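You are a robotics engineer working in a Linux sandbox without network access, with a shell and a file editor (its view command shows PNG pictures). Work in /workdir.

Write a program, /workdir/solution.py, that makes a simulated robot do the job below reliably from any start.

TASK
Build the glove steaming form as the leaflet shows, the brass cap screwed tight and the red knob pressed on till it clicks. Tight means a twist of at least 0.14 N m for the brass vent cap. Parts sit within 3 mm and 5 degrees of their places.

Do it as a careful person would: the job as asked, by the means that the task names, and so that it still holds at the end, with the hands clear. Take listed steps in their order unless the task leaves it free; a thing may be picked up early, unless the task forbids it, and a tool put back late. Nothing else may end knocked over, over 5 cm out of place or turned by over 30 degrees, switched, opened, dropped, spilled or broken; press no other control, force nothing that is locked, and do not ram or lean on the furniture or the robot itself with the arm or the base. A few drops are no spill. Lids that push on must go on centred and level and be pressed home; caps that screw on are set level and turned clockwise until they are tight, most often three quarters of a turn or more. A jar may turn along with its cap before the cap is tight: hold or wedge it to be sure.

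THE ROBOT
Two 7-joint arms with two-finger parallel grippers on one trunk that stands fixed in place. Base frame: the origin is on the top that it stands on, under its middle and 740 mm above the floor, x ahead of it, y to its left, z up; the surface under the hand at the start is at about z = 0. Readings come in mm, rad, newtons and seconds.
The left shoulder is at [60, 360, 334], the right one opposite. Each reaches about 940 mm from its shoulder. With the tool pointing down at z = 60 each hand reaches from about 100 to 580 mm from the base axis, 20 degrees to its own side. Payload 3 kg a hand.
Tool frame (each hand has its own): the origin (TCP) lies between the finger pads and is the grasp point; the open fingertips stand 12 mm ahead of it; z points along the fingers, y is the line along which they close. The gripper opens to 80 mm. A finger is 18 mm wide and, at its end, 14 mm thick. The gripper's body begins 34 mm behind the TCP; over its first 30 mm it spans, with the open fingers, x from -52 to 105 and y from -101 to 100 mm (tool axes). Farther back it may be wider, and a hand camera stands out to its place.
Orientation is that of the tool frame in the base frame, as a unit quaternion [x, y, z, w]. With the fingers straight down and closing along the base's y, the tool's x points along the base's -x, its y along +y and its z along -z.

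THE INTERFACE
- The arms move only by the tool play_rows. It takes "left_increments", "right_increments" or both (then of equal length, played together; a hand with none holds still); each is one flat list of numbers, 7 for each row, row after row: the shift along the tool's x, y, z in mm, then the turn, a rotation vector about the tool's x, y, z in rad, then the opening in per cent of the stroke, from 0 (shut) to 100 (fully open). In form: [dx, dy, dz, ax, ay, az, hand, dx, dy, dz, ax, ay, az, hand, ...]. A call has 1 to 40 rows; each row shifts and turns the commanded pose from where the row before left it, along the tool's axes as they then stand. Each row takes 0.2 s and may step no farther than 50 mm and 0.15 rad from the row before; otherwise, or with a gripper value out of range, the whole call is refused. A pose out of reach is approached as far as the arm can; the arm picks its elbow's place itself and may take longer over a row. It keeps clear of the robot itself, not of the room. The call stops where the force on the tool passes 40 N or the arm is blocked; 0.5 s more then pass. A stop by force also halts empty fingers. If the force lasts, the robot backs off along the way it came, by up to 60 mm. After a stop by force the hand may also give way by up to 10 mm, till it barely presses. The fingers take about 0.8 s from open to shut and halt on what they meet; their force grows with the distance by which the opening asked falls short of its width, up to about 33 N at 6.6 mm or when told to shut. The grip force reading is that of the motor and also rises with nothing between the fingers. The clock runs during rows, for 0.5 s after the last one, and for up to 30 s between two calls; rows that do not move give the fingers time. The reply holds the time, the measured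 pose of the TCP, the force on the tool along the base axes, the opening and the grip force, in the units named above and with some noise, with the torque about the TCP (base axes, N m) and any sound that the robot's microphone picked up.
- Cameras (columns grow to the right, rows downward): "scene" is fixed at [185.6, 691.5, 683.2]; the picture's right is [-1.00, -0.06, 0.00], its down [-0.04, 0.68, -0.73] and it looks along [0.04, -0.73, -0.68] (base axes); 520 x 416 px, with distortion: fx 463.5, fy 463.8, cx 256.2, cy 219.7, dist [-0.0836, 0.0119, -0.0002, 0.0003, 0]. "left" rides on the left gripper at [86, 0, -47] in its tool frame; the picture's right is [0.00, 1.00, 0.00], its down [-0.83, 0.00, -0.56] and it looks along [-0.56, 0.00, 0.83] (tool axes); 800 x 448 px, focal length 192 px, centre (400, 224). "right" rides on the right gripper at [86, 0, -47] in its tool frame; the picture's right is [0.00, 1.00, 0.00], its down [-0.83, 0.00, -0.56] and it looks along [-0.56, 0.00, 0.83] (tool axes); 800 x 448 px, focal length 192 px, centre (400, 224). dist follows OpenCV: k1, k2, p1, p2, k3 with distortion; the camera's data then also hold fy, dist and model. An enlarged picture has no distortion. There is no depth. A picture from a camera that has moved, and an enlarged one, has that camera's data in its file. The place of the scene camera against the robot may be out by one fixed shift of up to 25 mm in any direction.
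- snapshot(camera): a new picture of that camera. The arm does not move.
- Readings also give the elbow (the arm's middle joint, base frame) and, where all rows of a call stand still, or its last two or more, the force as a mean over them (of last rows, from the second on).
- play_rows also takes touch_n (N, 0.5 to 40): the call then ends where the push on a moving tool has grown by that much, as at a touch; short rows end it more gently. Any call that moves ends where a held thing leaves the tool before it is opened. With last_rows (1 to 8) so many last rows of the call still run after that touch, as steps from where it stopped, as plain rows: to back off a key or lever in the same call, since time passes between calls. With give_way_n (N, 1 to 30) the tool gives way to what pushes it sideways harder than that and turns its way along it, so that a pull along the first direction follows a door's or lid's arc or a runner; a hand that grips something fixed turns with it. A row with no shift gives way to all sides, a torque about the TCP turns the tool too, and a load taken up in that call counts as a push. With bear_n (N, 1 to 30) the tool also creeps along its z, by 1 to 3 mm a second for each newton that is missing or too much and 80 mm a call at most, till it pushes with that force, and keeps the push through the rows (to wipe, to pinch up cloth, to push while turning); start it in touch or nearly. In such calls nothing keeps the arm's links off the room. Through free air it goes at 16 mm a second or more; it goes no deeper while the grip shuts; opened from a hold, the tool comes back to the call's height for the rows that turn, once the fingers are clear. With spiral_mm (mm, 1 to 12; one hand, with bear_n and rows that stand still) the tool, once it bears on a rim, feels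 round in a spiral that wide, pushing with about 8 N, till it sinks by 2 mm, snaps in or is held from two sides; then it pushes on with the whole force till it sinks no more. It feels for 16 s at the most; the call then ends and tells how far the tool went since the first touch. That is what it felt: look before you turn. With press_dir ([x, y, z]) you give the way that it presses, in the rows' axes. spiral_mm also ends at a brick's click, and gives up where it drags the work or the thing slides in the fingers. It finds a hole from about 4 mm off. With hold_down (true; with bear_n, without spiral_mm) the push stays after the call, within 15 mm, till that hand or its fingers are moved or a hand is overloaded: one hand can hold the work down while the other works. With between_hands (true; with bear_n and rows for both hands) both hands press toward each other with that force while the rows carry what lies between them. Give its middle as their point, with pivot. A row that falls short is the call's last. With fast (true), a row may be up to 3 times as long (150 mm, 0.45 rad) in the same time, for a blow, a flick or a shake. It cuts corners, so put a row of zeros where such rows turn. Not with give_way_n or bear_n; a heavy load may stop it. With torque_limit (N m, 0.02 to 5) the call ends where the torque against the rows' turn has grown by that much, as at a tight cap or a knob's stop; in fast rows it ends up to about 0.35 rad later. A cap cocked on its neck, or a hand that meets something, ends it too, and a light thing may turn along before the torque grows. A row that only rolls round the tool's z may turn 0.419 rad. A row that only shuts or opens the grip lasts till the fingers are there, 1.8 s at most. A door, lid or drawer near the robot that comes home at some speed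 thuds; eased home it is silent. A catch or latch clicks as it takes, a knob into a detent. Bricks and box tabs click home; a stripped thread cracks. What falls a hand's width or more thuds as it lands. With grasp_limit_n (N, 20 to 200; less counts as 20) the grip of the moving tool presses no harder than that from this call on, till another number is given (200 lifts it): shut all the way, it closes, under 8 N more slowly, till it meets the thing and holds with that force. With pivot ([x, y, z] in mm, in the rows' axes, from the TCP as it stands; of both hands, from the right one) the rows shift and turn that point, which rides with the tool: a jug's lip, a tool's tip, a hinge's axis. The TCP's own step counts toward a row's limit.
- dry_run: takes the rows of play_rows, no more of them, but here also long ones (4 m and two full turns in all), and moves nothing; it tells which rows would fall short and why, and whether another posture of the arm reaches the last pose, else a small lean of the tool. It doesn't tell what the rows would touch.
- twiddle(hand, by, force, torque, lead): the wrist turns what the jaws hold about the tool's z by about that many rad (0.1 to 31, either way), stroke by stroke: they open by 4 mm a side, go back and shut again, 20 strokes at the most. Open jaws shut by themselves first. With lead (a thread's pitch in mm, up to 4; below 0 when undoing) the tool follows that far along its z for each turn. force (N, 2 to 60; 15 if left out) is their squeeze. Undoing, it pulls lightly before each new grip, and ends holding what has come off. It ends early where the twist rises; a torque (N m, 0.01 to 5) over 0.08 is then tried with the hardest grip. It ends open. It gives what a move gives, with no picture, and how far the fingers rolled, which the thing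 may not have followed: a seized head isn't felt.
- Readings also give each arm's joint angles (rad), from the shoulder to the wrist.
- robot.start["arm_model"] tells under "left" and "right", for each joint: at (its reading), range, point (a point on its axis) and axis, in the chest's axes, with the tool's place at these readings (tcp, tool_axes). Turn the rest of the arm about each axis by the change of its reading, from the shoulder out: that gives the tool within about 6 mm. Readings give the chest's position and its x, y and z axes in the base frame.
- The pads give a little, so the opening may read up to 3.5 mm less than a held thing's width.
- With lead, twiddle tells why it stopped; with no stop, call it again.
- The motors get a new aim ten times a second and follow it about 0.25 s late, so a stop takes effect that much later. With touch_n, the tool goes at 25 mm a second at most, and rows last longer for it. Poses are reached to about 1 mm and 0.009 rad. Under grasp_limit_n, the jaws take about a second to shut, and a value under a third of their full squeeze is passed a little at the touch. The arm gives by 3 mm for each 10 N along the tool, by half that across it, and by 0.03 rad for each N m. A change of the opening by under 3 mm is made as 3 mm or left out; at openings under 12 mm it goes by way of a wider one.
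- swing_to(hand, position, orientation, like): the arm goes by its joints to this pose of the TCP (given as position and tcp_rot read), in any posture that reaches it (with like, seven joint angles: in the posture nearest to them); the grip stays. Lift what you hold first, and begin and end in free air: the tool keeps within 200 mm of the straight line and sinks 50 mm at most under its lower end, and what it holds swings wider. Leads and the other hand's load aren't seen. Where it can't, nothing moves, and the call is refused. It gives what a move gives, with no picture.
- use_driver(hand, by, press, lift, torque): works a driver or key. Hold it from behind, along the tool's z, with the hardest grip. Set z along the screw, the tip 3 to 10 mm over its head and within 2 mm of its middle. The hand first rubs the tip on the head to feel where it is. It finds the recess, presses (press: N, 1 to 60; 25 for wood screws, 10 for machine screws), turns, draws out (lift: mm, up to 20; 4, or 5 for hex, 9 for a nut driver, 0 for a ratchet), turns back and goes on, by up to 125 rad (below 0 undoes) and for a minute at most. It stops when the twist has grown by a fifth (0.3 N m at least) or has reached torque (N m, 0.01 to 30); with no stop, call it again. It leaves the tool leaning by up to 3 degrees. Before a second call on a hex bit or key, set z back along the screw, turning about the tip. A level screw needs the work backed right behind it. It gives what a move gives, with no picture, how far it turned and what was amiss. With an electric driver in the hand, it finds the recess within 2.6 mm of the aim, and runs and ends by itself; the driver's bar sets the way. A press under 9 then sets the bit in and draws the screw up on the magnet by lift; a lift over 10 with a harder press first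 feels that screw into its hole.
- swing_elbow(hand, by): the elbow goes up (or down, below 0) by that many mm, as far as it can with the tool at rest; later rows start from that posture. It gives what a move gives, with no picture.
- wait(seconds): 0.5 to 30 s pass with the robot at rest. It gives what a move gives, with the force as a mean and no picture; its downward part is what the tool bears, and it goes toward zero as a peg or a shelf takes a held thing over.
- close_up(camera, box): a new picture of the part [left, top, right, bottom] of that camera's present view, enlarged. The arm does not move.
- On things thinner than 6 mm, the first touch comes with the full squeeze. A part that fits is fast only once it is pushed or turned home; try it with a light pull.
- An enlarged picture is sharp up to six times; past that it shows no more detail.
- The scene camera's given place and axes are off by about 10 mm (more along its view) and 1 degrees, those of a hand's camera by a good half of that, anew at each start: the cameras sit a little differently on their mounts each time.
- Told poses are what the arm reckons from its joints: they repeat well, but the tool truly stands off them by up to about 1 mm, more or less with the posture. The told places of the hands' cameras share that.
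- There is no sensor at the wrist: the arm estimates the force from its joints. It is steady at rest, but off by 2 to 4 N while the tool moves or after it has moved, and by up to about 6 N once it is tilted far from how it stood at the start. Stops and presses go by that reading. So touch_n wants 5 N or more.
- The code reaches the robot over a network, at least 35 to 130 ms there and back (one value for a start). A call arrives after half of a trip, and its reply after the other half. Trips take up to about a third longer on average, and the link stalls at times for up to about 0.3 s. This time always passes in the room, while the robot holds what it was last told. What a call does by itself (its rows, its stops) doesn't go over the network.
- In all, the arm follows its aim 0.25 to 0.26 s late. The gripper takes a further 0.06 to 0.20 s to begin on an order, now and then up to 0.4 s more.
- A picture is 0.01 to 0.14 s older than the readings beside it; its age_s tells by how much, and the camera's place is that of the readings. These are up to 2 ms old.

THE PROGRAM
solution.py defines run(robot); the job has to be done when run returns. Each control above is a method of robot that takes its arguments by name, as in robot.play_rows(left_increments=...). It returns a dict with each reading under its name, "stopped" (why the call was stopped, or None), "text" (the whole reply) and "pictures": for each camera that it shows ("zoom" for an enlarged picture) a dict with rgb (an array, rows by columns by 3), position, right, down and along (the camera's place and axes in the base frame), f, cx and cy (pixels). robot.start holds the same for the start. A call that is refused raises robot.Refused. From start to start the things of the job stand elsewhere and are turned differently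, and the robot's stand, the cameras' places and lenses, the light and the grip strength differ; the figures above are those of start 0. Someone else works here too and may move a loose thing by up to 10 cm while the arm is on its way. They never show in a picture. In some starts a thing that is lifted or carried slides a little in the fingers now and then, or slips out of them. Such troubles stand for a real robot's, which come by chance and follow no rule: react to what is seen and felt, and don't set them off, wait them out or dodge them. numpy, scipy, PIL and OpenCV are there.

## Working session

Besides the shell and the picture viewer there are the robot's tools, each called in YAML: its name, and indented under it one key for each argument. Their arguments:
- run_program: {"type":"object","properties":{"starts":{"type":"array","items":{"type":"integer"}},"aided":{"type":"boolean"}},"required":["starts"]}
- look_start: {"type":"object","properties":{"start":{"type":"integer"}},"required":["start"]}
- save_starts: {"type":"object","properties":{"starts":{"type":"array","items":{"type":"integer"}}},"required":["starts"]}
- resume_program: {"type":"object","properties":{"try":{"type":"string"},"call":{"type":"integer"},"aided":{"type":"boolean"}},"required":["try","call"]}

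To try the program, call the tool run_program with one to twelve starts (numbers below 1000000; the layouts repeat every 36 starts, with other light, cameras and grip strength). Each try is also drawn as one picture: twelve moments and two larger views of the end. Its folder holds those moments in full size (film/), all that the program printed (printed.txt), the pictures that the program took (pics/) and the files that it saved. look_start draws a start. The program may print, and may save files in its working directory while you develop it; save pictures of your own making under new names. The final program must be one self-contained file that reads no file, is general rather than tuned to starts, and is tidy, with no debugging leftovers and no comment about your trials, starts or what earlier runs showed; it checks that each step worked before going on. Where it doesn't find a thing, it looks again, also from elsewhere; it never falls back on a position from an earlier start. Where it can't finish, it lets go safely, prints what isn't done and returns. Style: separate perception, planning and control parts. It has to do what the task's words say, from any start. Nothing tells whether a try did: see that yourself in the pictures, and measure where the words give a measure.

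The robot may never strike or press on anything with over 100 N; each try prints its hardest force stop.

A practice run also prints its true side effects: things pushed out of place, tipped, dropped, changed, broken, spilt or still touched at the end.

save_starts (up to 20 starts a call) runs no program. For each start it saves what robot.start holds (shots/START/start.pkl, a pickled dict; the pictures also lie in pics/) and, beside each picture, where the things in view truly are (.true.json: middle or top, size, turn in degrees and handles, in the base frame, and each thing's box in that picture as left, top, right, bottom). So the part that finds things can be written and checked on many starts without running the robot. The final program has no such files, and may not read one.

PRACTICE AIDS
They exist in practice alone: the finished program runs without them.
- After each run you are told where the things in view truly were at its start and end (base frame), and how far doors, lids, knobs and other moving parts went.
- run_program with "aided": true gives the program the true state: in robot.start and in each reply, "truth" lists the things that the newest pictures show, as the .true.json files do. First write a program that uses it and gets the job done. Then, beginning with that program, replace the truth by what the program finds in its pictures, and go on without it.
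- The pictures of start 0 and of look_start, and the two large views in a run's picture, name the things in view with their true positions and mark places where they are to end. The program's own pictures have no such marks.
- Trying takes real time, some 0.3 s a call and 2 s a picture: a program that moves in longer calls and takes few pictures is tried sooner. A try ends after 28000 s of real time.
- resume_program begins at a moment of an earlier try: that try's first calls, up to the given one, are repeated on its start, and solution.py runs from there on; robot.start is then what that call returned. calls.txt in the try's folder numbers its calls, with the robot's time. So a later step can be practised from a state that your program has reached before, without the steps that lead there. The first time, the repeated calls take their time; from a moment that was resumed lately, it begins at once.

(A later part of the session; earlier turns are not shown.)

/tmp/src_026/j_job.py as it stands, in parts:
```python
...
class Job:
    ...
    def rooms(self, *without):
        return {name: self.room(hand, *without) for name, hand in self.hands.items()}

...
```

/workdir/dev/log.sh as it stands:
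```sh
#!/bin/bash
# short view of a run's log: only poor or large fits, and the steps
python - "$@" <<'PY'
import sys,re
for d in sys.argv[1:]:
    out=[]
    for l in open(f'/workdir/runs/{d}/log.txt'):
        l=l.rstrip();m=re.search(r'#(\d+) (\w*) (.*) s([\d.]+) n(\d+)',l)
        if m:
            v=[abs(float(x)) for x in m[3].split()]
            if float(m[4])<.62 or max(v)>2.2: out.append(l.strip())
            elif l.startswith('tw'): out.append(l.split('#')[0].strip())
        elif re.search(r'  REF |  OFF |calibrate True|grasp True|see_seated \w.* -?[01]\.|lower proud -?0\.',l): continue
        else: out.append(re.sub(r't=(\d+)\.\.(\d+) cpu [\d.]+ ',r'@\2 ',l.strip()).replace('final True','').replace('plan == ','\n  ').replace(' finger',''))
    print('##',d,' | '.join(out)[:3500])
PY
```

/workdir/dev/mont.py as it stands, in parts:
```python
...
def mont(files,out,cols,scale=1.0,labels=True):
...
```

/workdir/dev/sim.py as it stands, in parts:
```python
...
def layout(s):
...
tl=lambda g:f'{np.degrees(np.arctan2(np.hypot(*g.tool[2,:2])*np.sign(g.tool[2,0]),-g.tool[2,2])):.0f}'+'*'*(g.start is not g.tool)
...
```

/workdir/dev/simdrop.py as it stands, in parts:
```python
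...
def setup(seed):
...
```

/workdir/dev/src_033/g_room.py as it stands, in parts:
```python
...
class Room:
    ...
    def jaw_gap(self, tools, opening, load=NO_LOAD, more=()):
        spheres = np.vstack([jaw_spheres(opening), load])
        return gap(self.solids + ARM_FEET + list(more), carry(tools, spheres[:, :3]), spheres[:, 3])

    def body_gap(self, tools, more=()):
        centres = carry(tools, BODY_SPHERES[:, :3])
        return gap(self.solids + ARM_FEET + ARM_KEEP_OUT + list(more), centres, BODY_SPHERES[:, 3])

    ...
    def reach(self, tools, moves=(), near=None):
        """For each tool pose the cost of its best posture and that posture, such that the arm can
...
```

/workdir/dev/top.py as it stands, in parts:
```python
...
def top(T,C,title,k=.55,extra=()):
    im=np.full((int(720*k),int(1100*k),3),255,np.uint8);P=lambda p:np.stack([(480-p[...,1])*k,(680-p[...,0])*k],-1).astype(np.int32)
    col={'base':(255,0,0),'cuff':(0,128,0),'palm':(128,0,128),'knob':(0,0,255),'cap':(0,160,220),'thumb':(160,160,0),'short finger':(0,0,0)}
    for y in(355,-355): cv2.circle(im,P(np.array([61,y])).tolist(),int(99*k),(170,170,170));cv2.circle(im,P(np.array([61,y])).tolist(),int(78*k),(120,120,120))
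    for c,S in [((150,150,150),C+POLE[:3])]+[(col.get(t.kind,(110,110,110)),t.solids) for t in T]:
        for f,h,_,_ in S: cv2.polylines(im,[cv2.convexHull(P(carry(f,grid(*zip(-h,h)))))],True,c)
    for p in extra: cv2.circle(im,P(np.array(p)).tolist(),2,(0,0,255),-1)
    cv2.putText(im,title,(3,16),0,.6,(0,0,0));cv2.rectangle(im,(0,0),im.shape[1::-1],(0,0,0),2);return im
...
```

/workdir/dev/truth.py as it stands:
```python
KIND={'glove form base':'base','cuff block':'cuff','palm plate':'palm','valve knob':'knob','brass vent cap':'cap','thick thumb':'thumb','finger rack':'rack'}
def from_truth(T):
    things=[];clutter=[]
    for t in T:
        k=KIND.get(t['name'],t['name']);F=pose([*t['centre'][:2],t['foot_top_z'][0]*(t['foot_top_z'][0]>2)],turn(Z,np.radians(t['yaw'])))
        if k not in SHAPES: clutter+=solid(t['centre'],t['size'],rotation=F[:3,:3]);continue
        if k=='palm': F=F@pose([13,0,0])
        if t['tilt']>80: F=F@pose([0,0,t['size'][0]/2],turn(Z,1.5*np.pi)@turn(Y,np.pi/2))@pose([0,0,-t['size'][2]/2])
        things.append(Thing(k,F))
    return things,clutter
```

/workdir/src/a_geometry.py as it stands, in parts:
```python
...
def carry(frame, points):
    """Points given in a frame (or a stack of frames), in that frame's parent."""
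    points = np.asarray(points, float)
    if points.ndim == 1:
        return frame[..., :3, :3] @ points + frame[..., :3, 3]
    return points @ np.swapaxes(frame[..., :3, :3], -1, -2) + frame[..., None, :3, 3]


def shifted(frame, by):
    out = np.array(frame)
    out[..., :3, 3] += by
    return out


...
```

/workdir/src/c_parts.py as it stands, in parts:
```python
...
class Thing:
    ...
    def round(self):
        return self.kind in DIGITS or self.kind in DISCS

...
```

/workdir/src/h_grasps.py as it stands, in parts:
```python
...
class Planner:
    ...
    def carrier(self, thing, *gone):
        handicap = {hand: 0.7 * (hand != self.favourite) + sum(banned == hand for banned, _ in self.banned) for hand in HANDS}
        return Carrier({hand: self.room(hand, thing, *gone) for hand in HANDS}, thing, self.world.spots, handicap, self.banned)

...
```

```bash
cd /workdir; dev/log.sh 041_start111 041_start116 041_start127
```

```text
## 041_start111 #3  0.5 3.0 0.1 0.0 0.0 -0.3 s0.92 n206 | #5  0.8 -0.6 -0.0 0.0 0.0 -0.3 s0.22 n52 | #6  0.4 0.5 0.0 0.0 0.0 -0.4 s0.25 n53 | #7  0.3 1.7 0.0 0.0 0.0 -0.3 s0.21 n46 | #8  -1.1 -2.1 -0.0 0.0 -0.0 -0.8 s0.25 n20 | #9  3.1 -0.9 0.0 -0.0 0.0 -1.6 s0.80 n66 | #11  2.6 0.3 0.0 0.0 -0.0 -1.5 s0.83 n74 | #13  0.9 -1.2 0.0 -0.0 0.0 1.4 s0.58 n60 | #16  0.0 0.0 0.0 0.0 0.0 0.0 s0.00 n0 | #20  0.0 0.0 0.0 0.0 0.0 0.0 s0.00 n0 | @25 survey | @25 
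  cap  right tilt 37 cost 3.2  | #21 expr> 0.4 -0.9 -0.0 0.0 0.0 0.0 s0.02 n1 | Trying again: the cap is not where it was. | @62 survey | @62 
  cap  left tilt 30 cost 3.1  | #22 expr> -0.1 0.7 -0.0 0.0 0.0 0.0 s0.92 n44 | #23 expr> -0.0 0.6 0.0 -0.0 -0.0 -0.0 s0.58 n34 | @106 lower proud 3.6 | tw-0.01 | #29 seated -0.0 -0.1 3.3 0.7 0.2 -0.0 s0.85 n41 | @109 see_seated cap 3.3 | tw0.00     t=307 r [238. 105.  44.] F=[0.8, 1.3, 2.6] w=42.3 heard='' the twist at the wrist rose to the torque asked for | tw0.22 @314 screw | @315 
  knob  left tilt 0 cost 1.8  | #33 expr> -0.2 0.4 -0.1 -0.0 -0.0 0.0 s0.78 n38 | @358 lower proud 1.2 | t=370 l [372.  86.  62.] F=[-2.5, 10.2, 32.4] w=0.0 heard='snap' | @371 press 0.2 True | @371 
  cuff  right tilt 45 cost 4.8  | #39 expr> 0.5 -0.4 -0.2 0.0 0.0 -0.0 s0.98 n80 | #41 held -1.2 -0.3 3.1 -0.3 -0.8 0.4 s1.00 n74 | @419 lower proud 5.1 | @424 
  palm  right tilt 0 cost 1.1  | #50 expr> 0.3 -0.4 -0.1 -0.0 0.0 0.1 s0.86 n106 | @460 
  thumb lying right tilt -90 cost 9.0  | #57 expr> 0.7 -0.7 -0.1 0.0 -0.0 0.1 s0.96 n70 | @511 
  short  left tilt -15 cost 2.1  | #65 expr> -0.3 0.4 0.0 0.0 0.0 -0.0 s0.94 n59 | t=539 l [283. -49. 171.] F=[0.5, 1.6, 1.6] w=0.0 heard='' stopped (left hand): the held thing left the tool; the commanded pose is now the measured | Trying again: the left arm was stopped: stopped (left hand): the held thing left the tool; the commanded pose is now the measured one. | @559 survey | @559 
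  long  right tilt -52 cost 4.4 final False | #67 expr> -0.2 -0.6 0.0 -0.0 -0.0 0.0 s0.90 n45 | @624 set_aside | @624 
  rack  left tilt 0 cost 10.7 final False | #71 expr> -0.5 0.9 0.1 0.0 0.0 0.1 s0.93 n43 | @691 drag | @712 survey | @712 
  short lying right tilt 60* cost 5.3  | #72 expr> 0.5 -0.2 -0.1 0.0 -0.0 -0.2 s0.89 n50 | #76 held -20.9 -0.5 12.4 0.1 -0.0 0.1 s0.76 n25 | Trying again: the short slid in thes. | @767 lower proud -4.2 | Trying again: the short did not go on. | @783 survey | #82 held -6.8 -0.2 4.2 0.1 0.2 0.1 s0.66 n25 | #84 held 0.2 -0.2 0.0 0.0 -0.1 -0.0 s0.59 n23 | @812 lower proud -4.3 | Trying again: the short did not go on. | #90 held 0.3 -0.3 0.3 0.1 0.4 0.1 s0.43 n18 | #91 held -0.3 0.3 -0.0 -0.1 0.1 -0.1 s0.49 n20 | @841 set_aside | @841 
  short lying right tilt 60 cost 5.6  | #92 expr> 1.1 2.2 0.0 -0.0 0.0 0.5 s0.27 n16 | Trying again: the short is not where it was. | @871 survey | @871 
  short lying right tilt 75 cost 7.8  | #93 expr> 0.3 0.4 -0.0 -0.0 0.0 -0.3 s0.90 n55 | @929 
  medium  left tilt 0 cost 1.3  | #100 expr> 0.1 0.2 -0.0 -0.0 -0.0 0.0 s0.96 n46 | @975 
  medium  left tilt 0 cost 0.5  | #107 expr> -0.1 0.0 -0.0 -0.0 0.0 0.0 s0.90 n47 | @1010 
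  long lying right tilt 60 cost 3.7  | #114 expr> 0.8 -0.1 -0.1 -0.0 -0.0 0.0 s0.80 n43 | @1057 lower proud 3.8 | #120 seated -0.2 0.2 2.4 0.0 0.2 -0.0 s0.71 n35 | @1062 see_seated long 2.4 | @1075 press -0.5 False | The form is built.
## 041_start116 #1  0.4 -2.8 0.1 -0.0 -0.0 0.6 s0.93 n220 | #2  2.3 -1.1 -0.0 -0.0 0.0 0.6 s0.92 n221 | #3  1.5 2.4 0.1 0.0 -0.0 1.1 s0.82 n188 | #4  -0.0 -0.0 0.0 0.0 0.0 0.0 s0.00 n0 | #5  0.1 -1.0 -0.0 -0.0 -0.0 0.1 s0.30 n72 | #6  0.3 -0.2 -0.0 -0.0 -0.0 -0.6 s0.22 n52 | #7  0.8 -0.5 -0.0 0.0 -0.0 1.3 s0.20 n47 | #8  -0.0 -0.0 0.0 0.0 0.0 0.0 s0.00 n0 | #9  -4.5 -5.9 0.0 -0.0 0.0 0.2 s0.89 n32 | #10  -3.0 -3.2 -0.0 -0.0 0.0 0.2 s0.54 n49 | #13  -2.7 -3.0 0.0 -0.0 0.0 -4.0 s0.85 n95 | #14  -0.7 -0.8 0.0 -0.0 -0.0 -3.5 s0.85 n92 | #15  0.7 1.7 0.0 0.0 0.0 -3.0 s0.92 n93 | #16  0.2 3.8 0.0 0.0 -0.0 -3.4 s0.85 n99 | #17  -2.6 -2.9 0.0 -0.0 -0.0 -3.6 s0.64 n73 | #18  -0.7 -0.9 0.0 -0.0 -0.0 -3.5 s0.61 n67 | #19  0.7 1.6 0.0 0.0 0.0 -3.1 s0.71 n70 | #20  0.0 3.5 0.0 0.0 -0.0 -2.9 s0.64 n74 | #21  -1.3 -0.6 0.0 -0.0 0.0 0.7 s0.55 n77 | #22  2.8 -0.4 -0.0 -0.0 0.0 0.6 s0.59 n77 | #23  0.7 4.0 0.0 0.0 -0.0 0.4 s0.72 n104 | #24  -0.7 4.4 0.0 -0.0 0.0 -5.3 s0.29 n11 | #26  2.6 -0.5 -0.0 -0.0 0.0 0.4 s0.76 n90 | #27  0.5 4.1 0.0 0.0 -0.0 0.5 s0.85 n113 | #28  -0.3 1.3 0.0 0.0 0.0 1.3 s0.61 n17 | #29  -3.3 -3.0 0.0 0.0 0.0 0.0 s0.96 n47 | #32  -1.3 3.6 0.0 -0.0 0.0 -0.0 s0.93 n41 | #33  0.0 0.0 0.0 0.0 0.0 0.0 s0.00 n0 | #34  -2.5 -1.0 0.0 0.0 -0.0 0.0 s0.79 n38 | @24 survey | @24 
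  cap  right tilt 37 cost 3.6  | #37 expr> 0.1 -0.2 -0.0 -0.0 0.0 0.0 s0.76 n35 | @74 lower proud 3.9 | tw-0.04 | tw-0.01     t=244 r [210. 178.  45.] F=[-0.1, 1.1, 0.0] w=42.6 heard='' the twist at the wrist rose to the torque asked for | tw0.27 @252 screw | @254 
  knob  left tilt -30 cost 4.2  | #47 expr> 0.6 1.3 -0.2 0.0 0.0 -0.0 s0.75 n36 | @301 lower proud 10.2 | t=306 l [200.  41.  49.] F=[2.5, -1.9, 4.5] w=30.7 heard='' stopped in row 8 (left hand): it sank and bears again, or is held from two sides; the comm | t=328 r [198.  44.  62.] F=[-2.6, -5.6, 28.8] w=0.0 heard='snap' | @330 press -0.1 True | @330 
  cuff  right tilt 0 cost 6.2  | #53 expr> -0.2 0.3 -0.1 -0.0 0.0 -0.1 s0.89 n93 | #55 held -0.2 0.1 5.4 0.2 -0.1 0.0 s0.90 n85 | @381 
  palm  right tilt 0 cost 0.6  | #63 expr> -0.2 -0.8 -0.1 0.0 -0.0 -0.1 s0.86 n89 | @419 
  thumb lying left tilt -52 cost 5.9  | #70 expr> -0.0 0.5 0.1 -0.0 0.0 -0.0 s0.96 n66 | @470 
  short  right tilt -15 cost 2.2  | #77 expr> -0.1 -0.5 -0.1 0.0 0.0 0.0 s0.90 n55 | #80 form -0.8 -0.1 0.1 0.0 -0.0 0.2 s0.60 n126 | #82 form 0.6 0.1 0.0 0.0 -0.0 0.2 s0.60 n113 | @516 
  medium  right tilt 52 cost 3.6  | #84 expr> 0.1 0.8 -0.0 -0.0 0.0 0.0 s0.77 n34 | #90 seated -0.2 -0.0 -2.1 0.1 -0.3 0.0 s0.61 n30 | @560 see_seated medium -2.1 | @560 
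  medium  right tilt 60 cost 3.2  | #91 expr> -0.0 0.0 -0.1 -0.0 -0.0 0.0 s1.00 n46 | @601 
  long  right tilt 45 cost 3.0  | #98 expr> -0.3 -0.0 -0.1 -0.0 -0.0 0.0 s0.81 n54 | t=622 r [ 286. -232.  136.] F=[2.0, -0.2, -1.4] w=0.0 heard='' stopped in row 4 (right hand): the held thing left the tool; the commanded pose is now the | Trying again: the right hand was stopped: stopped in row 4 (right hand): the held thing left the tool; the commanded pose is now the measured one. | #103  -0.1 -0.7 -0.0 -0.0 -0.0 0.8 s0.15 n64 | #104  0.5 -0.9 -0.0 0.0 0.0 -0.0 s0.20 n19 | #105  -1.3 -1.2 -0.0 -0.0 0.0 0.8 s0.12 n61 | #106  0.7 -0.2 -0.0 -0.0 -0.0 0.9 s0.15 n69 | @638 survey | @638 
  long  left tilt 45 cost 2.3  | #107 expr> 0.4 0.1 -0.0 0.0 -0.0 0.0 s0.84 n53 | The form is built.
## 041_start127 #3  2.9 1.6 -0.1 -0.0 -0.0 -0.7 s0.85 n186 | #4  2.7 0.4 -0.0 -0.0 0.0 -0.3 s0.87 n58 | #5  0.0 0.4 -0.1 0.0 0.0 -0.7 s0.22 n53 | #6  0.7 0.7 -0.0 -0.0 -0.0 -0.7 s0.34 n65 | #7  1.6 0.2 0.0 0.0 -0.0 -0.3 s0.21 n48 | #8  2.4 0.1 0.0 -0.0 -0.0 -0.6 s0.54 n13 | @24 survey | @24 
  cap  left tilt 0 cost 2.9  | #17 expr> -0.2 -0.4 -0.0 -0.0 -0.0 0.0 s0.74 n37 | @79 lower proud 4.6 | tw0.02 | #23 seated 0.1 0.1 3.9 0.1 -0.1 0.0 s0.79 n37 | @82 see_seated cap 3.9 | tw-0.01     t=276 l [322.  20.  46.] F=[0.2, 0.5, 1.2] w=42.5 heard='' the twist at the wrist rose to the torque asked for | tw0.23 @283 screw | @285 
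  knob  right tilt 0 cost 1.8  | #27 expr> 0.4 0.5 -0.1 -0.0 -0.0 0.0 s0.78 n39 | @323 lower proud 1.3 | t=336 r [186.  23.  63.] F=[0.7, -7.1, 30.3] w=0.0 heard='snap' | @337 press 0.4 True | @337 
  cuff  right tilt 30 cost 5.7  | #33 expr> 0.9 0.7 0.3 -0.0 -0.0 -0.0 s0.89 n83 | @385 
  palm  right tilt 0 cost 0.4  | #40 expr> -0.1 0.2 0.2 -0.0 0.0 -0.1 s0.85 n87 | @418 
  thumb lying right tilt -52 cost 14.3  | #47 expr> -0.2 0.7 0.1 0.0 0.0 -0.1 s0.87 n62 | @462 set_aside | @462 
  thumb lying right tilt -52 cost 14.7  | #52 expr> 0.5 -3.3 0.1 0.0 -0.0 0.6 s0.85 n61 | @482 grasp False w=79.9 | @482 
  thumb lying right tilt -52 cost 14.6  | #53 expr> -0.1 -0.2 0.0 0.0 -0.0 -0.1 s0.83 n57 | @525 set_aside | @525 
  thumb lying right tilt -52 cost 14.7  | #58 expr> -0.1 -1.2 0.0 -0.0 -0.0 0.2 s0.88 n64 | @567 lower proud 1.3 | @569 set_aside | @569 
  thumb lying right tilt -52 cost 14.7  | #63 expr> 0.3 4.6 0.1 -0.0 -0.0 0.3 s0.83 n58 | @589 grasp False w=79.9 | @589 
  thumb lying right tilt -52 cost 15.2  | #64 expr> -0.2 -0.2 0.0 -0.0 0.0 -0.1 s0.83 n57 | @628 lower proud 1.1 | @630 set_aside | @630 
  thumb lying right tilt -52 cost 14.7  | #69 expr> -0.4 -0.0 -0.0 0.0 0.0 1.0 s0.43 n30 | @673 set_aside | @673 
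  thumb lying right tilt -52 cost 14.7  | #74 expr> 0.1 -4.6 -0.0 -0.0 0.0 1.6 s0.61 n41 | @693 grasp False w=79.9 | @693 
  thumb lying right tilt -52 cost 14.7  | #75 expr> 0.1 -0.3 0.1 0.0 -0.0 -1.3 s0.84 n58 | @736 set_aside | @736 
  thumb lying right tilt -52 cost 14.7  | #80 expr> 0.4 0.3 0.0 -0.0 -0.0 -0.1 s0.81 n57 | @781 set_aside | @781 
  thumb lying right tilt -52 cost 14.7  | #85 expr> 0.2 0.6 0.1 -0.0 -0.0 -0.2 s0.90 n64 | @822 set_aside | @822 
  thumb lying right tilt -52 cost 14.7  | #90 expr> -0.8 -0.1 0.0 0.0 -0.0 0.6 s0.91 n61 | #93 form -0.1 0.1 -0.2 0.0 -0.0 -0.3 s0.40 n28 | #94 form 0.6 0.2 -0.0 -0.0 0.0 -0.0 s0.54 n54 | #95 held -0.0 0.0 -0.0 -0.0 -0.0 0.0 s0.00 n0 | @870 lower proud 8.5 | #96 form -0.4 -0.0 0.2 0.0 0.0 0.1 s0.44 n31 | @875 
  short  right tilt 52 cost 2.2  | #99 expr> 0.2 0.8 -0.0 0.0 -0.0 0.0 s0.73 n35 | @912 
  medium  right tilt 0 cost 1.5  | #106 expr> -0.5 -0.1 0.0 -0.0 0.0 -0.0 s0.91 n48 | @953 
  medium  right tilt 30 cost 1.8  | #113 expr> 0.5 0.3 0.0 -0.0 -0.0 -0.0 s0.76 n45 | @988 
  long  right tilt 0 cost 1.6  | #120 expr> -0.1 0.5 -0.1 -0.0 -0.0 0.0 s0.74 n39 | The form is built.
```

```bash
cd /workdir; sed -n '/thumb lying/,$p' runs/041_start127/log.txt | head -24 | cut -c1-160; cat dev/sim.py; cat dev/why.py; cat dev/simdrop.py
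```

```text
t=418..418 cpu 14.3 plan == thumb lying right tilt -52 cost 14.3 final True
    #47 expr> -0.2 0.7 0.1 0.0 0.0 -0.1 s0.87 n62
t=418..444 cpu 0.1 grasp True w=20.7
    #48 held 0.0 0.3 -0.0 0.1 -0.1 -0.2 s0.94 n46
    #49 held 0.0 0.0 -0.0 0.1 0.1 -0.1 s1.00 n50
    #50 held -0.1 0.0 0.1 0.1 0.0 -0.1 s0.86 n43
    #51 held 0.2 -0.1 -0.2 -0.1 -0.1 0.1 s0.86 n43
t=451..460 cpu 0.1 lower proud 0.7
t=446..462 cpu 0.3 set_aside 
t=462..462 cpu 17.5 plan == thumb lying right tilt -52 cost 14.7 final True
    #52 expr> 0.5 -3.3 0.1 0.0 -0.0 0.6 s0.85 n61
t=462..482 cpu 0.1 grasp False w=79.9
t=482..482 cpu 17.7 plan == thumb lying right tilt -52 cost 14.6 final True
    #53 expr> -0.1 -0.2 0.0 0.0 -0.0 -0.1 s0.83 n57
t=482..512 cpu 0.2 grasp True w=20.7
    #54 held 0.1 -0.1 -0.3 -0.2 -0.0 0.2 s0.92 n46
    #55 held -0.1 -0.0 0.1 -0.0 0.0 0.0 s0.94 n48
    #56 held -0.0 0.0 0.0 0.0 0.1 -0.1 s0.88 n45
    #57 held 0.1 -0.1 -0.3 0.0 -0.1 0.0 s0.88 n45
t=514..523 cpu 0.1 lower proud 0.6
t=513..525 cpu 0.4 set_aside 
t=525..525 cpu 18.5 plan == thumb lying right tilt -52 cost 14.7 final True
    #58 expr> -0.1 -1.2 0.0 -0.0 -0.0 0.2 s0.88 n64
t=525..554 cpu 0.1 grasp True w=20.7
# offline kinematic run of Job: python dev/sim.py [-m SEED] [-v] layouts...
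exec(open('/workdir/dev/env.py').read());exec(open('/workdir/dev/truth.py').read())
from lay import things
from collections import Counter
import io,contextlib,traceback
def layout(s):
    for f in sorted(glob.glob(f'/workdir/runs/*/survey1.pkl'))[::-1]:
        if int(f.split('/')[-2].split('start')[1])%36==s:
            T=pickle.load(open(f,'rb'))['truth']
            if T and len(from_truth(T)[0])==12: return from_truth(T)
    T,C=from_truth(things(s));have=Counter(t.kind for t in T)
    if not have['rack']:
        F=[t.frame for t in T if t.kind in('medium finger','long finger')];T.append(Thing('rack',pose(np.mean([f[:3,3] for f in F],0)*(1,1,0),F[0][:3,:3])))
    for k in('cap','knob','short finger'):
        if not have[k]: T.append(Thing(k,pose((500,-60,0))))
    return T,C
class Stuck(Exception): pass
class Refused(Exception): pass
class Fake:
    Refused=Refused
    def __init__(s,n):
        s.start=pickle.load(open(f'/workdir/shots/{n}/start.pkl','rb'));s.r={k:v for k,v in s.start.items() if k!='pictures'};s.arm={h:Kinematics(s.start,h) for h in HANDS};s.short=[]
        for h in HANDS: s.set(h,np.array(s.r[h+'_joint angles']))
    def set(s,h,q):
        T=s.arm[h].forward(q);s.r.update({h+'_position':T[:3,3],h+'_tcp_rot':Rotation.from_matrix(T[:3,:3]).as_quat(),h+'_joint angles':q});return dict(s.r)
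    def go(s,k):
        h=[h for h in HANDS if h+'_increments' in k][0];rows=np.reshape(k[h+'_increments'],(-1,7));a=s.arm[h];q=np.array(s.r[h+'_joint angles']);T=a.forward(q);ok=True
        for r in rows:
            if np.any(r[:6]):
                T=T@nudge(r[:6]);p=a.follow(q[None],T[None],3)[0]
                if np.isnan(p).any(): p=a.follow(q[None],T[None],14)[0]
                if np.isnan(p).any() or a.slack(p)<0: ok=False
                if not np.isnan(p).any(): q=p
        return h,q,ok,rows[-1,6]
    def play_rows(s,**k):
        h,q,ok,w=s.go(k);s.r[h+'_grip_width']=w*.8 if w else s.r[h+'_grip_width']
        if not ok: s.short.append(sys._getframe(5).f_code.co_name)
        return s.set(h,q)
    def dry_run(s,**k): return dict(text='every row is in reach' if s.go(k)[2] else 'no')
    def swing_to(s,hand,like,**k): return s.set(hand,np.array(like))
    def wait(s,**k): return dict(s.r)
Hand.calibrate=lambda s:True;Hand.overview=lambda s:None;Hand.twiddle=lambda s,a:False
tl=lambda g:f'{np.degrees(np.arctan2(np.hypot(*g.tool[2,:2])*np.sign(g.tool[2,0]),-g.tool[2,2])):.0f}'+'*'*(g.start is not g.tool)
_plan=Planner.plan
def plan(s,part,*a):
    r=_plan(s,part,*a)
    if not r.hand: raise Stuck(f'no plan for {part.kind} {part.rest} {part.middle.round()}')
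    if r.cost>6 or not r.goal.final or VERB: print(f"{r.thing.kind[:3]}{'' if r.goal.final else '>'}{r.hand[0]}{tl(r.grip)}:{r.cost:.0f}")
    ST['w']=r.grip.width;return r
Planner.plan=plan;ST={}
_shut=Hand.shut
def shut(s,*a): _shut(s);s.width=s.robot.r[s.name+'_grip_width']=ST['w']
Hand.shut=shut;Hand.has_part=True
class Sim(Job):
    move=None
    def survey(s,look=True):
        for hand in (s.active,s.other(s.active))*look:
            for x,y in VIEWS[s.surveys%2][hand.name]: s.travel(hand,s.planner.viewpoint(hand.name,x,y))
        if not s.surveys:
            T,C=s.truth;w=s.world;w.base=[t for t in T if t.kind=='base'][0];w.loose=[t for t in T if t is not w.base]
            w.clutter=FAR_SIDE+[b for f,h,_,_ in C for b in solid((f[0,3]+20,f[1,3],22.5),(2*(np.abs(f[:3,:3])@h)[0]+50,2*(np.abs(f[:3,:3])@h)[1]+8,45),15)]
            w.spots=grid(np.arange(200,480,20),np.arange(-440,341,20),[15])
        s.surveys+=1;s.lost=False
    def see(s,hand,thing):
        if s.move and s.move(s,thing): raise Lost('moved')
    def see_form(s,*a): pass
    def see_held(s,*a): pass
    def see_seated(s,*a): return np.inf if FEEL else 0
    def lower(s,hand,frame,travel):
        hand.settle(shifted(frame@hand.grip.tool,(0,0,travel+4)));hand.move(frame@hand.grip.tool);return 0
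    def bears_twist(s,h): return True
    def press(s,part,seat):
        hand,st=s.hover(part,seat,press_station);hand.move(st.tool);hand.rise(55);return 0,True
FEEL='FEEL' in os.environ
def mover(seed):
    R=np.random.default_rng(seed);kind=STEPS[R.integers(9)][0];st={}
    def f(job,thing):
        if st or thing.kind!=kind or thing.frame[2,3]>1 and thing.upright or thing.kind not in RESTS: return
        st[0]=1;S=job.world.solids(thing)+POLE+ARM_FEET;old=thing.frame
        for _ in range(200):
            d=R.uniform(40,100)*turn(Z,R.uniform(0,7))@X;m=thing.middle*(1,1,0);F=pose(m+d,turn(Z,R.uniform(-.5,.5)))@pose(-m)@old
            if distance(S,carry(F,thing.shape.edges[:,:3]),50).min()>22 and 60<F[0,3]<560: thing.frame=F;print(f'moved {kind} to {F[:2,3].round()}');return True
    return f
def simulate(n,seed=None,prep=None):
    rob=Fake(n);job=Sim(rob);job.truth=layout(n);job.move=seed is not None and mover(seed*100+n);out=io.StringIO();t=time.time()
    if prep: prep(job)
    with contextlib.redirect_stdout(out):
        try: job.build();res='ok'
        except (Trouble,Stuck) as e: res=f'FAIL {STEPS[job.done][0]}: {e}'
        job.finish()
    L=[l.replace('Trying again: ','!')[:44] for l in out.getvalue().split('\n') if l];L=[l for k,l in enumerate(L) if not k or l!=L[k-1]]
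    print(n,res,f'{time.time()-t:.0f}s',' '.join(L)[:260],set(rob.short) or '',flush=True);return job
VERB='-v' in sys.argv
if __name__=='__main__':
    A=[a for a in sys.argv[1:] if a!='-v'];seed=None
    if A[0]=='-m': seed=int(A[1]);A=A[2:]
    for n in map(int,A): simulate(n,seed)
__name__='x';exec(open('/workdir/dev/sim.py').read())
def state(n,step):
    rob=Fake(n);job=Sim(rob);T,C=job.truth=layout(n);job.survey(False);w=job.world
    for k,seat,_ in STEPS[:step]:
        p=[t for t in w.loose if t.kind==k][0];w.loose.remove(p);p.frame=w.base.frame@pose(seat);w.mounted.append(p)
    job.done=step;k,seat,tr=STEPS[step];return job,[t for t in w.loose if t.kind==k][0],Goal(w.base.frame@pose(seat),tr,True)
def why(n,step):
    job,p,goal=state(n,step);R=job.planner.carrier(p).rooms
    best=lambda L:' '.join(f'{h[0]}{tl(g)}:{c:.1f}' for c,h,g in sorted(L,key=lambda x:x[0])[:7] if c<99)
    print(n,p.kind,p.middle.round(),'seat',goal.frame[:3,3].round())
    print('  pick',best([(g.cost+pick_station(R[h],p,g).cost,h,g) for h in R for g in GRIPS[p.kind,p.rest]]))
    for up in {'upright',p.rest}: print('  place',up,best([(g.cost+place_station(R[h],p,g,goal).cost,h,g) for h in R for g in GRIPS[p.kind,up]]))
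if len(sys.argv)>1:
    for a in sys.argv[1:]: why(*map(int,a.split(':')))
# offline: one part lies fallen in a random way; can the planner mount it?  python dev/simdrop.py SEED...
import sys;ARGS=sys.argv[1:];__name__='x'
exec(open('/workdir/dev/sim.py').read())
WT={'cap':{'upright':1,'upside down':2,'lying':1},'knob':{'upright':1,'upside down':2,'lying':.5},'cuff':{'upright':.5,'lying':2,'lying back':2,'upside down':.5,'on end':.3,'on end back':.3},
    'palm':{'flat':2,'flat back':2,'slanted':1.5,'lying':.5,'upright':.5}}
def setup(seed):
    R=np.random.default_rng(seed);n=int(R.integers(36));k=int(R.choice([0,1,2,2,3,3,4,5,6,8]));kind=STEPS[k][0]
    job=Sim(Fake(n));job.truth=layout(n);job.prepare();job.survey(False);w=job.world
    for kk,seat,_ in STEPS[:k]:
        t=[t for t in w.loose if t.kind==kk][0];w.loose.remove(t);t.frame=w.base.frame@pose(seat);w.mounted.append(t)
    job.done=k;part=[t for t in w.loose if t.kind==kind][0];W=WT.get(kind,{'lying':1});rest=str(R.choice(list(W),p=np.array(list(W.values()))/sum(W.values())))
    S=w.solids(part)+POLE+ARM_FEET;home=part.middle*(1,1,0);mode=R.choice(3,p=(.55,.3,.15))
    for tr in range(3000):
        if tr==1500: mode=1
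        c=[home+np.r_[R.normal(0,35,2),0],home+R.uniform(0,1)*(w.base.frame[:3,3]-home)+np.r_[R.normal(0,50,2),0],carry(w.base.frame,(R.uniform(-85,85),R.uniform(-65,65),24))][mode]
        part.frame=pose(c,turn(Z,R.uniform(0,7)))@RESTS[kind][rest]
        pts=np.vstack([part.shape.at(part.frame).rims(1e4*a)[0] for a in(X,Y)]);pts=np.vstack([pts,(pts+part.middle)/2,part.middle[None]]);pts=pts[pts[:,2]>c[2]+1.5]
        if distance(S,pts,20).min()>.5 and -20<c[0]<600 and min(distance(part.solids,carry(w.base.frame,[(*STEM,36),(*STUD,36),(-14,50,36),(15,50,36)])))>5: break
    w.fallen.add(kind);return job,n,k,part,f"{kind[:6]} {rest} {'plate' if mode==2 else ''} {part.middle[:2].round()}"
def trial(seed):
    job,n,k,part,tag=setup(seed);out=io.StringIO();t=time.time();res='LOOP'
    with contextlib.redirect_stdout(out):
        for _ in range(24):
            try: job.advance()
            except Stuck as e: res='STUCK';break
            except Trouble as e: print('!'+str(e)[:40]);job.back_off()
            if len(job.world.mounted)>k: res='ok';break
    L=out.getvalue().split('\n')
    if res!='ok' or VERB or len(L)>6: print(seed,f'L{n}',tag,res,f'{time.time()-t:.0f}s',' '.join(L)[:150],flush=True)
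    else: print(seed,'ok',flush=True)
    return job
if ARGS and ARGS[0]!='lib':
    for a in ARGS:
        if a!='-v': trial(int(a))
```

```bash
cd /workdir; cat dev/top.py | head -30; cat dev/whydrop.py
```

```text
__name__='x';exec(open('/workdir/dev/sim.py').read())
def top(T,C,title,k=.55,extra=()):
    im=np.full((int(720*k),int(1100*k),3),255,np.uint8);P=lambda p:np.stack([(480-p[...,1])*k,(680-p[...,0])*k],-1).astype(np.int32)
    col={'base':(255,0,0),'cuff':(0,128,0),'palm':(128,0,128),'knob':(0,0,255),'cap':(0,160,220),'thumb':(160,160,0),'short finger':(0,0,0)}
    for y in(355,-355): cv2.circle(im,P(np.array([61,y])).tolist(),int(99*k),(170,170,170));cv2.circle(im,P(np.array([61,y])).tolist(),int(78*k),(120,120,120))
    for c,S in [((150,150,150),C+POLE[:3])]+[(col.get(t.kind,(110,110,110)),t.solids) for t in T]:
        for f,h,_,_ in S: cv2.polylines(im,[cv2.convexHull(P(carry(f,grid(*zip(-h,h)))))],True,c)
    for p in extra: cv2.circle(im,P(np.array(p)).tolist(),2,(0,0,255),-1)
    cv2.putText(im,title,(3,16),0,.6,(0,0,0));cv2.rectangle(im,(0,0),im.shape[1::-1],(0,0,0),2);return im
if len(sys.argv)>1: mont([top(*layout(int(n)),n,.45) for n in sys.argv[1:]],'dev/m.png',3)
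import sys;SEEDS=sys.argv[1:];sys.argv=['x','lib']
exec(open('/workdir/dev/simdrop.py').read())
for seed in SEEDS:
    job,n,k,part,tag=setup(int(seed));P=job.planner;c=P.carrier(part);goal=P.goal(*STEPS[k][1:]);print(seed,tag,'axis',part.frame[:2,2].round(1),'base',job.world.base.frame[:2,3].round())
    picks=[(c.pick(h,g).cost,h,g) for _,h,g in c.choices];picks=sorted([p for p in picks if p[0]<np.inf],key=lambda p:p[0])
    for cost,h,g in picks[:6]:
        room=c.rooms[h];o={r:min(place_station(room,part,g,Goal(f),c.pick(h,g).joints).cost for f in c.places(r)).__round__(1) for r in useful_rests(part)}
        print('  ',h[0],tl(g),f'g{g.cost:.1f} pick {cost:.1f} direct {place_station(room,part,g,goal).cost:.1f}',{a:float(b) for a,b in o.items()})
    print('   endings',{r:[round(float(e[0]),1) for e in c.endings(goal,r)[:2]] for r in useful_rests(part)},len(picks),'picks')
```

```bash
cd /workdir; export OMP_NUM_THREADS=1; cat > dev/topdrop.py <<'E'
import sys;SEEDS=sys.argv[1:];sys.argv=['x','lib']
exec(open('/workdir/dev/simdrop.py').read());sys.argv=['x']
exec(open('/workdir/dev/top.py').read().split('\n',1)[1])
ims=[]
for seed in SEEDS:
    if seed[0]=='L': T,C=layout(int(seed[1:]));ims.append(top(T,C,seed,.45));continue
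    job,n,k,part,tag=setup(int(seed));w=job.world
    ims.append(top(w.loose+[w.base]+w.mounted,w.clutter,seed+' '+tag,.45,[part.middle]))
mont(ims,'dev/m.png',3)
E
python dev/topdrop.py 18 48 49 29 41 69 L17; python dev/whydrop.py 18 48 49 29 41 69 | cut -c1-170
```

```text
18 cuff lying back  [260. 294.] axis [-0.8 -0.6] base [364.  68.]
   endings {'upright': [1.5, 1.7], 'lying': [1.8, 2.1], 'lying back': [1.8, 2.1]} 0 picks
48 cuff lying back  [254. 315.] axis [-0.7  0.7] base [307. 149.]
   endings {'upright': [1.6, 2.2], 'lying': [2.0, 2.3], 'lying back': [2.0, 2.3]} 0 picks
49 cuff lying back  [189. 383.] axis [0. 1.] base [203. 101.]
   endings {'upright': [1.8, 1.9], 'lying': [1.9, 2.1], 'lying back': [1.9, 2.1]} 0 picks
29 cap upside down  [ 135. -263.] axis [-0. -0.] base [244. 110.]
   endings {'upright': [0.1, 0.9], 'lying': [1.8, 2.8]} 0 picks
41 long f lying  [ 404. -146.] axis [-1.   0.3] base [409. -42.]
   endings {'lying': [2.1, 2.1]} 0 picks
69 palm flat back plate [217. 159.] axis [ 0.2 -1. ] base [203. 101.]
   endings {'upright': [0.3, 0.3], 'lying': [1.6, 1.8]} 0 picks
```

View /workdir/dev/m.png

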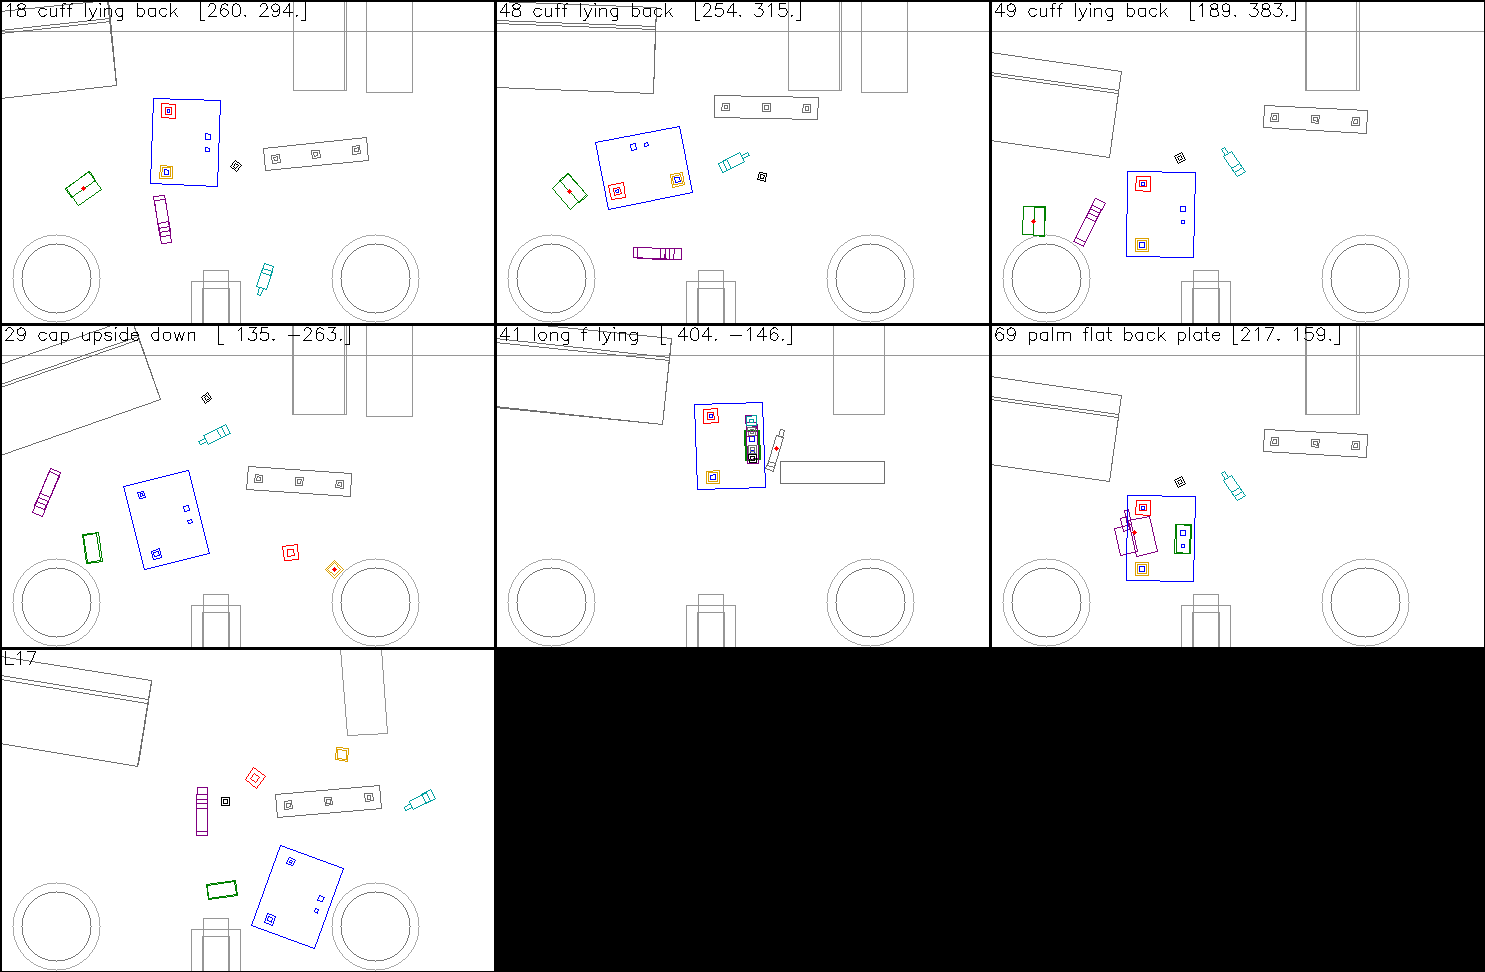

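```bash
cd /workdir; export OMP_NUM_THREADS=1; cat > /tmp/w.py <<'E'
import sys;SEEDS=sys.argv[1:];sys.argv=['x','lib']
exec(open('/workdir/dev/simdrop.py').read())
for seed in SEEDS:
    job,n,k,part,tag=setup(int(seed));P=job.planner;c=P.carrier(part);print(tag)
    for h in HANDS:
        room=c.rooms[h]
        for g in GRIPS[part.kind,part.rest]:
            T=part.frame@g.start
            if T[2,2]>.1: continue
            L=np.array([shifted(T,z*Z) for z in(0,30,60)])
            print(h[0],tl(g),'tz',T[:3,2].round(1),'jaw %.1f'%room.jaw_gap(L,g.opening).min(),'body %.1f'%room.body_gap(L).min(),'own %.1f'%room.body_gap(L,part.solids).min(),'reach',room.reach(L)[0].round(1))
E
python /tmp/w.py 18 48
```

```text
cuff lying back  [260. 294.]
l -50 tz [ 0.6  0.4 -0.7] jaw 6.2 body -24.1 own -24.1 reach [inf inf inf]
l -60 tz [ 0.5  0.4 -0.8] jaw 6.2 body -18.6 own -18.6 reach [3.1 4.1 5.5]
l -75 tz [ 0.3  0.2 -0.9] jaw 6.6 body -6.4 own -6.4 reach [3.7 5.1 inf]
l -90 tz [ 0.1  0.1 -1. ] jaw 7.4 body 3.1 own 3.1 reach [2.6 3.1 4.9]
l 45 tz [ 0.6  0.5 -0.6] jaw 5.4 body -31.2 own -31.2 reach [inf inf inf]
l 60 tz [ 0.5  0.4 -0.8] jaw 5.3 body -22.2 own -22.2 reach [3.2 3.8 4.8]
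l 67 tz [ 0.4  0.3 -0.9] jaw 5.5 body -17.6 own -17.6 reach [3.3 4.4 inf]
l 74 tz [ 0.3  0.2 -0.9] jaw 5.7 body -11.8 own -11.8 reach [3.7 5.1 inf]
l 82 tz [ 0.2  0.2 -1. ] jaw 6.9 body 1.0 own 1.0 reach [3.1 4.5 inf]
r -50 tz [ 0.6  0.4 -0.7] jaw 6.2 body -24.1 own -24.1 reach [1.6 0.8 0.7]
r -60 tz [ 0.5  0.4 -0.8] jaw 6.2 body -18.6 own -18.6 reach [0.5 0.9 2.4]
r -75 tz [ 0.3  0.2 -0.9] jaw 6.6 body -6.4 own -6.4 reach [inf inf inf]
r -90 tz [ 0.1  0.1 -1. ] jaw 7.4 body 3.1 own 3.1 reach [inf inf inf]
r 45 tz [ 0.6  0.5 -0.6] jaw 5.4 body -31.2 own -31.2 reach [inf inf inf]
r 60 tz [ 0.5  0.4 -0.8] jaw 5.3 body -22.2 own -22.2 reach [3.5 2.2 2.3]
r 67 tz [ 0.4  0.3 -0.9] jaw 5.5 body -17.6 own -17.6 reach [1.4 2.9 inf]
r 74 tz [ 0.3  0.2 -0.9] jaw 5.7 body -11.8 own -11.8 reach [2.4 inf inf]
r 82 tz [ 0.2  0.2 -1. ] jaw 6.9 body 1.0 own 1.0 reach [inf inf inf]
cuff lying back  [254. 315.]
l -50 tz [ 0.5 -0.5 -0.7] jaw 6.2 body -55.3 own -55.3 reach [inf inf inf]
l -60 tz [ 0.4 -0.4 -0.8] jaw 6.2 body -50.9 own -50.9 reach [inf inf inf]
l -75 tz [ 0.3 -0.3 -0.9] jaw 6.6 body -37.6 own -37.6 reach [7.9 inf inf]
l -90 tz [ 0.1 -0.1 -1. ] jaw 7.4 body -15.3 own -15.3 reach [3.5 3.8 inf]
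l 45 tz [ 0.5 -0.6 -0.6] jaw 5.4 body -43.2 own -43.2 reach [inf inf inf]
l 60 tz [ 0.4 -0.4 -0.8] jaw 5.3 body -29.0 own -29.0 reach [inf inf inf]
l 67 tz [ 0.3 -0.4 -0.9] jaw 5.5 body -20.6 own -20.6 reach [inf inf inf]
l 74 tz [ 0.3 -0.3 -0.9] jaw 5.7 body -11.3 own -11.3 reach [inf inf inf]
l 82 tz [ 0.2 -0.2 -1. ] jaw 6.9 body 5.7 own 5.7 reach [5.7 inf inf]
r -50 tz [ 0.5 -0.5 -0.7] jaw 6.2 body -55.3 own -55.3 reach [inf inf inf]
r -60 tz [ 0.4 -0.4 -0.8] jaw 6.2 body -50.9 own -50.9 reach [inf inf inf]
r -75 tz [ 0.3 -0.3 -0.9] jaw 6.6 body -37.6 own -37.6 reach [inf inf inf]
r -90 tz [ 0.1 -0.1 -1. ] jaw 7.4 body -15.3 own -15.3 reach [inf inf inf]
r 45 tz [ 0.5 -0.6 -0.6] jaw 5.4 body -43.2 own -43.2 reach [inf inf inf]
r 60 tz [ 0.4 -0.4 -0.8] jaw 5.3 body -29.0 own -29.0 reach [inf inf inf]
r 67 tz [ 0.3 -0.4 -0.9] jaw 5.5 body -20.6 own -20.6 reach [inf inf inf]
r 74 tz [ 0.3 -0.3 -0.9] jaw 5.7 body -11.3 own -11.3 reach [inf inf inf]
r 82 tz [ 0.2 -0.2 -1. ] jaw 6.9 body 5.7 own 5.7 reach [inf inf inf]
```

```bash
cd /workdir; export OMP_NUM_THREADS=1; (python dev/sim.py -v 17 > /tmp/a.txt &); python dev/why.py 17:0 17:1 17:2 17:3 17:4 17:5 17:8; sleep 20; cat /tmp/a.txt; python - <<'E'
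__name__='x';exec(open('/workdir/dev/sim.py').read())
for n in range(36):
    b=[t for t in layout(n)[0] if t.kind=='base'][0];p=carry(b.frame,(0,50,0));print(n,int(min(np.hypot(p[0]-61,abs(p[1])-355),999)),end='; ')
E
```

```text
17 cap [ 444. -280.    7.] seat [  77. -120.   30.]
  pick l0:0.7 l0:0.9 r0:1.3 r0:1.5 l15:2.0 l15:2.1 l-15:2.3
  place upright l0:0.3 l15:1.1 l0:1.2 l-15:1.3 l15:1.9 l-15:2.1 l0*:2.7
17 knob [391. -87.   8.] seat [ 205. -167.   32.]
  pick l0:0.3 r0:0.5 l0:0.8 r0:1.1 l15:1.6 r15:1.6 l-15:1.8
  place upright l0:0.1 l0:0.9 l15:1.0 l-15:1.2 l30:1.4 l-30:1.6 l37:1.6
17 cuff [142. -13.  22.] seat [ 110. -228.   24.]
  pick l45:2.0 l0:3.4 l30:3.4 l-30:3.6 r30:4.4 l30:4.4 l15:4.4
  place upright l60:5.1 l-30:5.5 l-45:5.6 r60:6.2
17 palm [317.  31.  42.] seat [ 110. -228.   69.]
  pick r0:0.0 r0:0.1 l0:0.5 l0:0.6 r0:1.0 r15:1.0 r0:1.1
  place upright 
17 thumb [ 336. -446.   11.] seat [ 161. -246.   93.]
  pick r-52:2.4 r60:2.7 r-60:2.9 r-52:3.1 r60:3.5 r-60:3.6 r-52:4.1
  place lying l-60:2.3 l75:2.5 l-75:2.7 l-60:3.1 l-52:3.2 l75:3.3 r75:3.4
  place upright l75:3.4 l-60:3.6 l75:3.8 l-60:4.0 l-60:4.3 r75:4.3 l75:4.5
17 short finger [339. -21.  27.] seat [  82. -218.  135.]
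  pick l0:0.0 r0:0.2 l0:0.4 r0:0.6 r15:0.9 l15:1.0 l-15:1.1
  place upright l-30:1.7 l-45:2.1 l60:2.2 l-60:2.4 l-30:2.4 l-45:2.5 l-52:2.5
17 long finger [ 331. -161.   49.] seat [ 119. -231.  135.]
  pick l0:0.0 l0:0.4 l15:1.0 l-15:1.2 l30:1.3 l15:1.4 r30:1.4
  place upright r90:5.7
17 ok 40s capl0:2 knol0:0 cuf>l45:3 cufl60:5 bas>l-30:7 pall30:6 thur-60:8 shol-15:2 medl-30:3 medl60:3 lonl45:4 
0 381; 1 335; 2 263; 3 418; 4 354; 5 328; 6 330; 7 356; 8 242; 9 276; 10 357; 11 391; 12 320; 13 416; 14 387; 15 308; 16 374; 17 136; 18 391; 19 312; 20 371; 21 402; 22 249; 23 437; 24 455; 25 479; 26 355; 27 283; 28 338; 29 316; 30 317; 31 462; 32 451; 33 352; 34 392; 35 365; 
```

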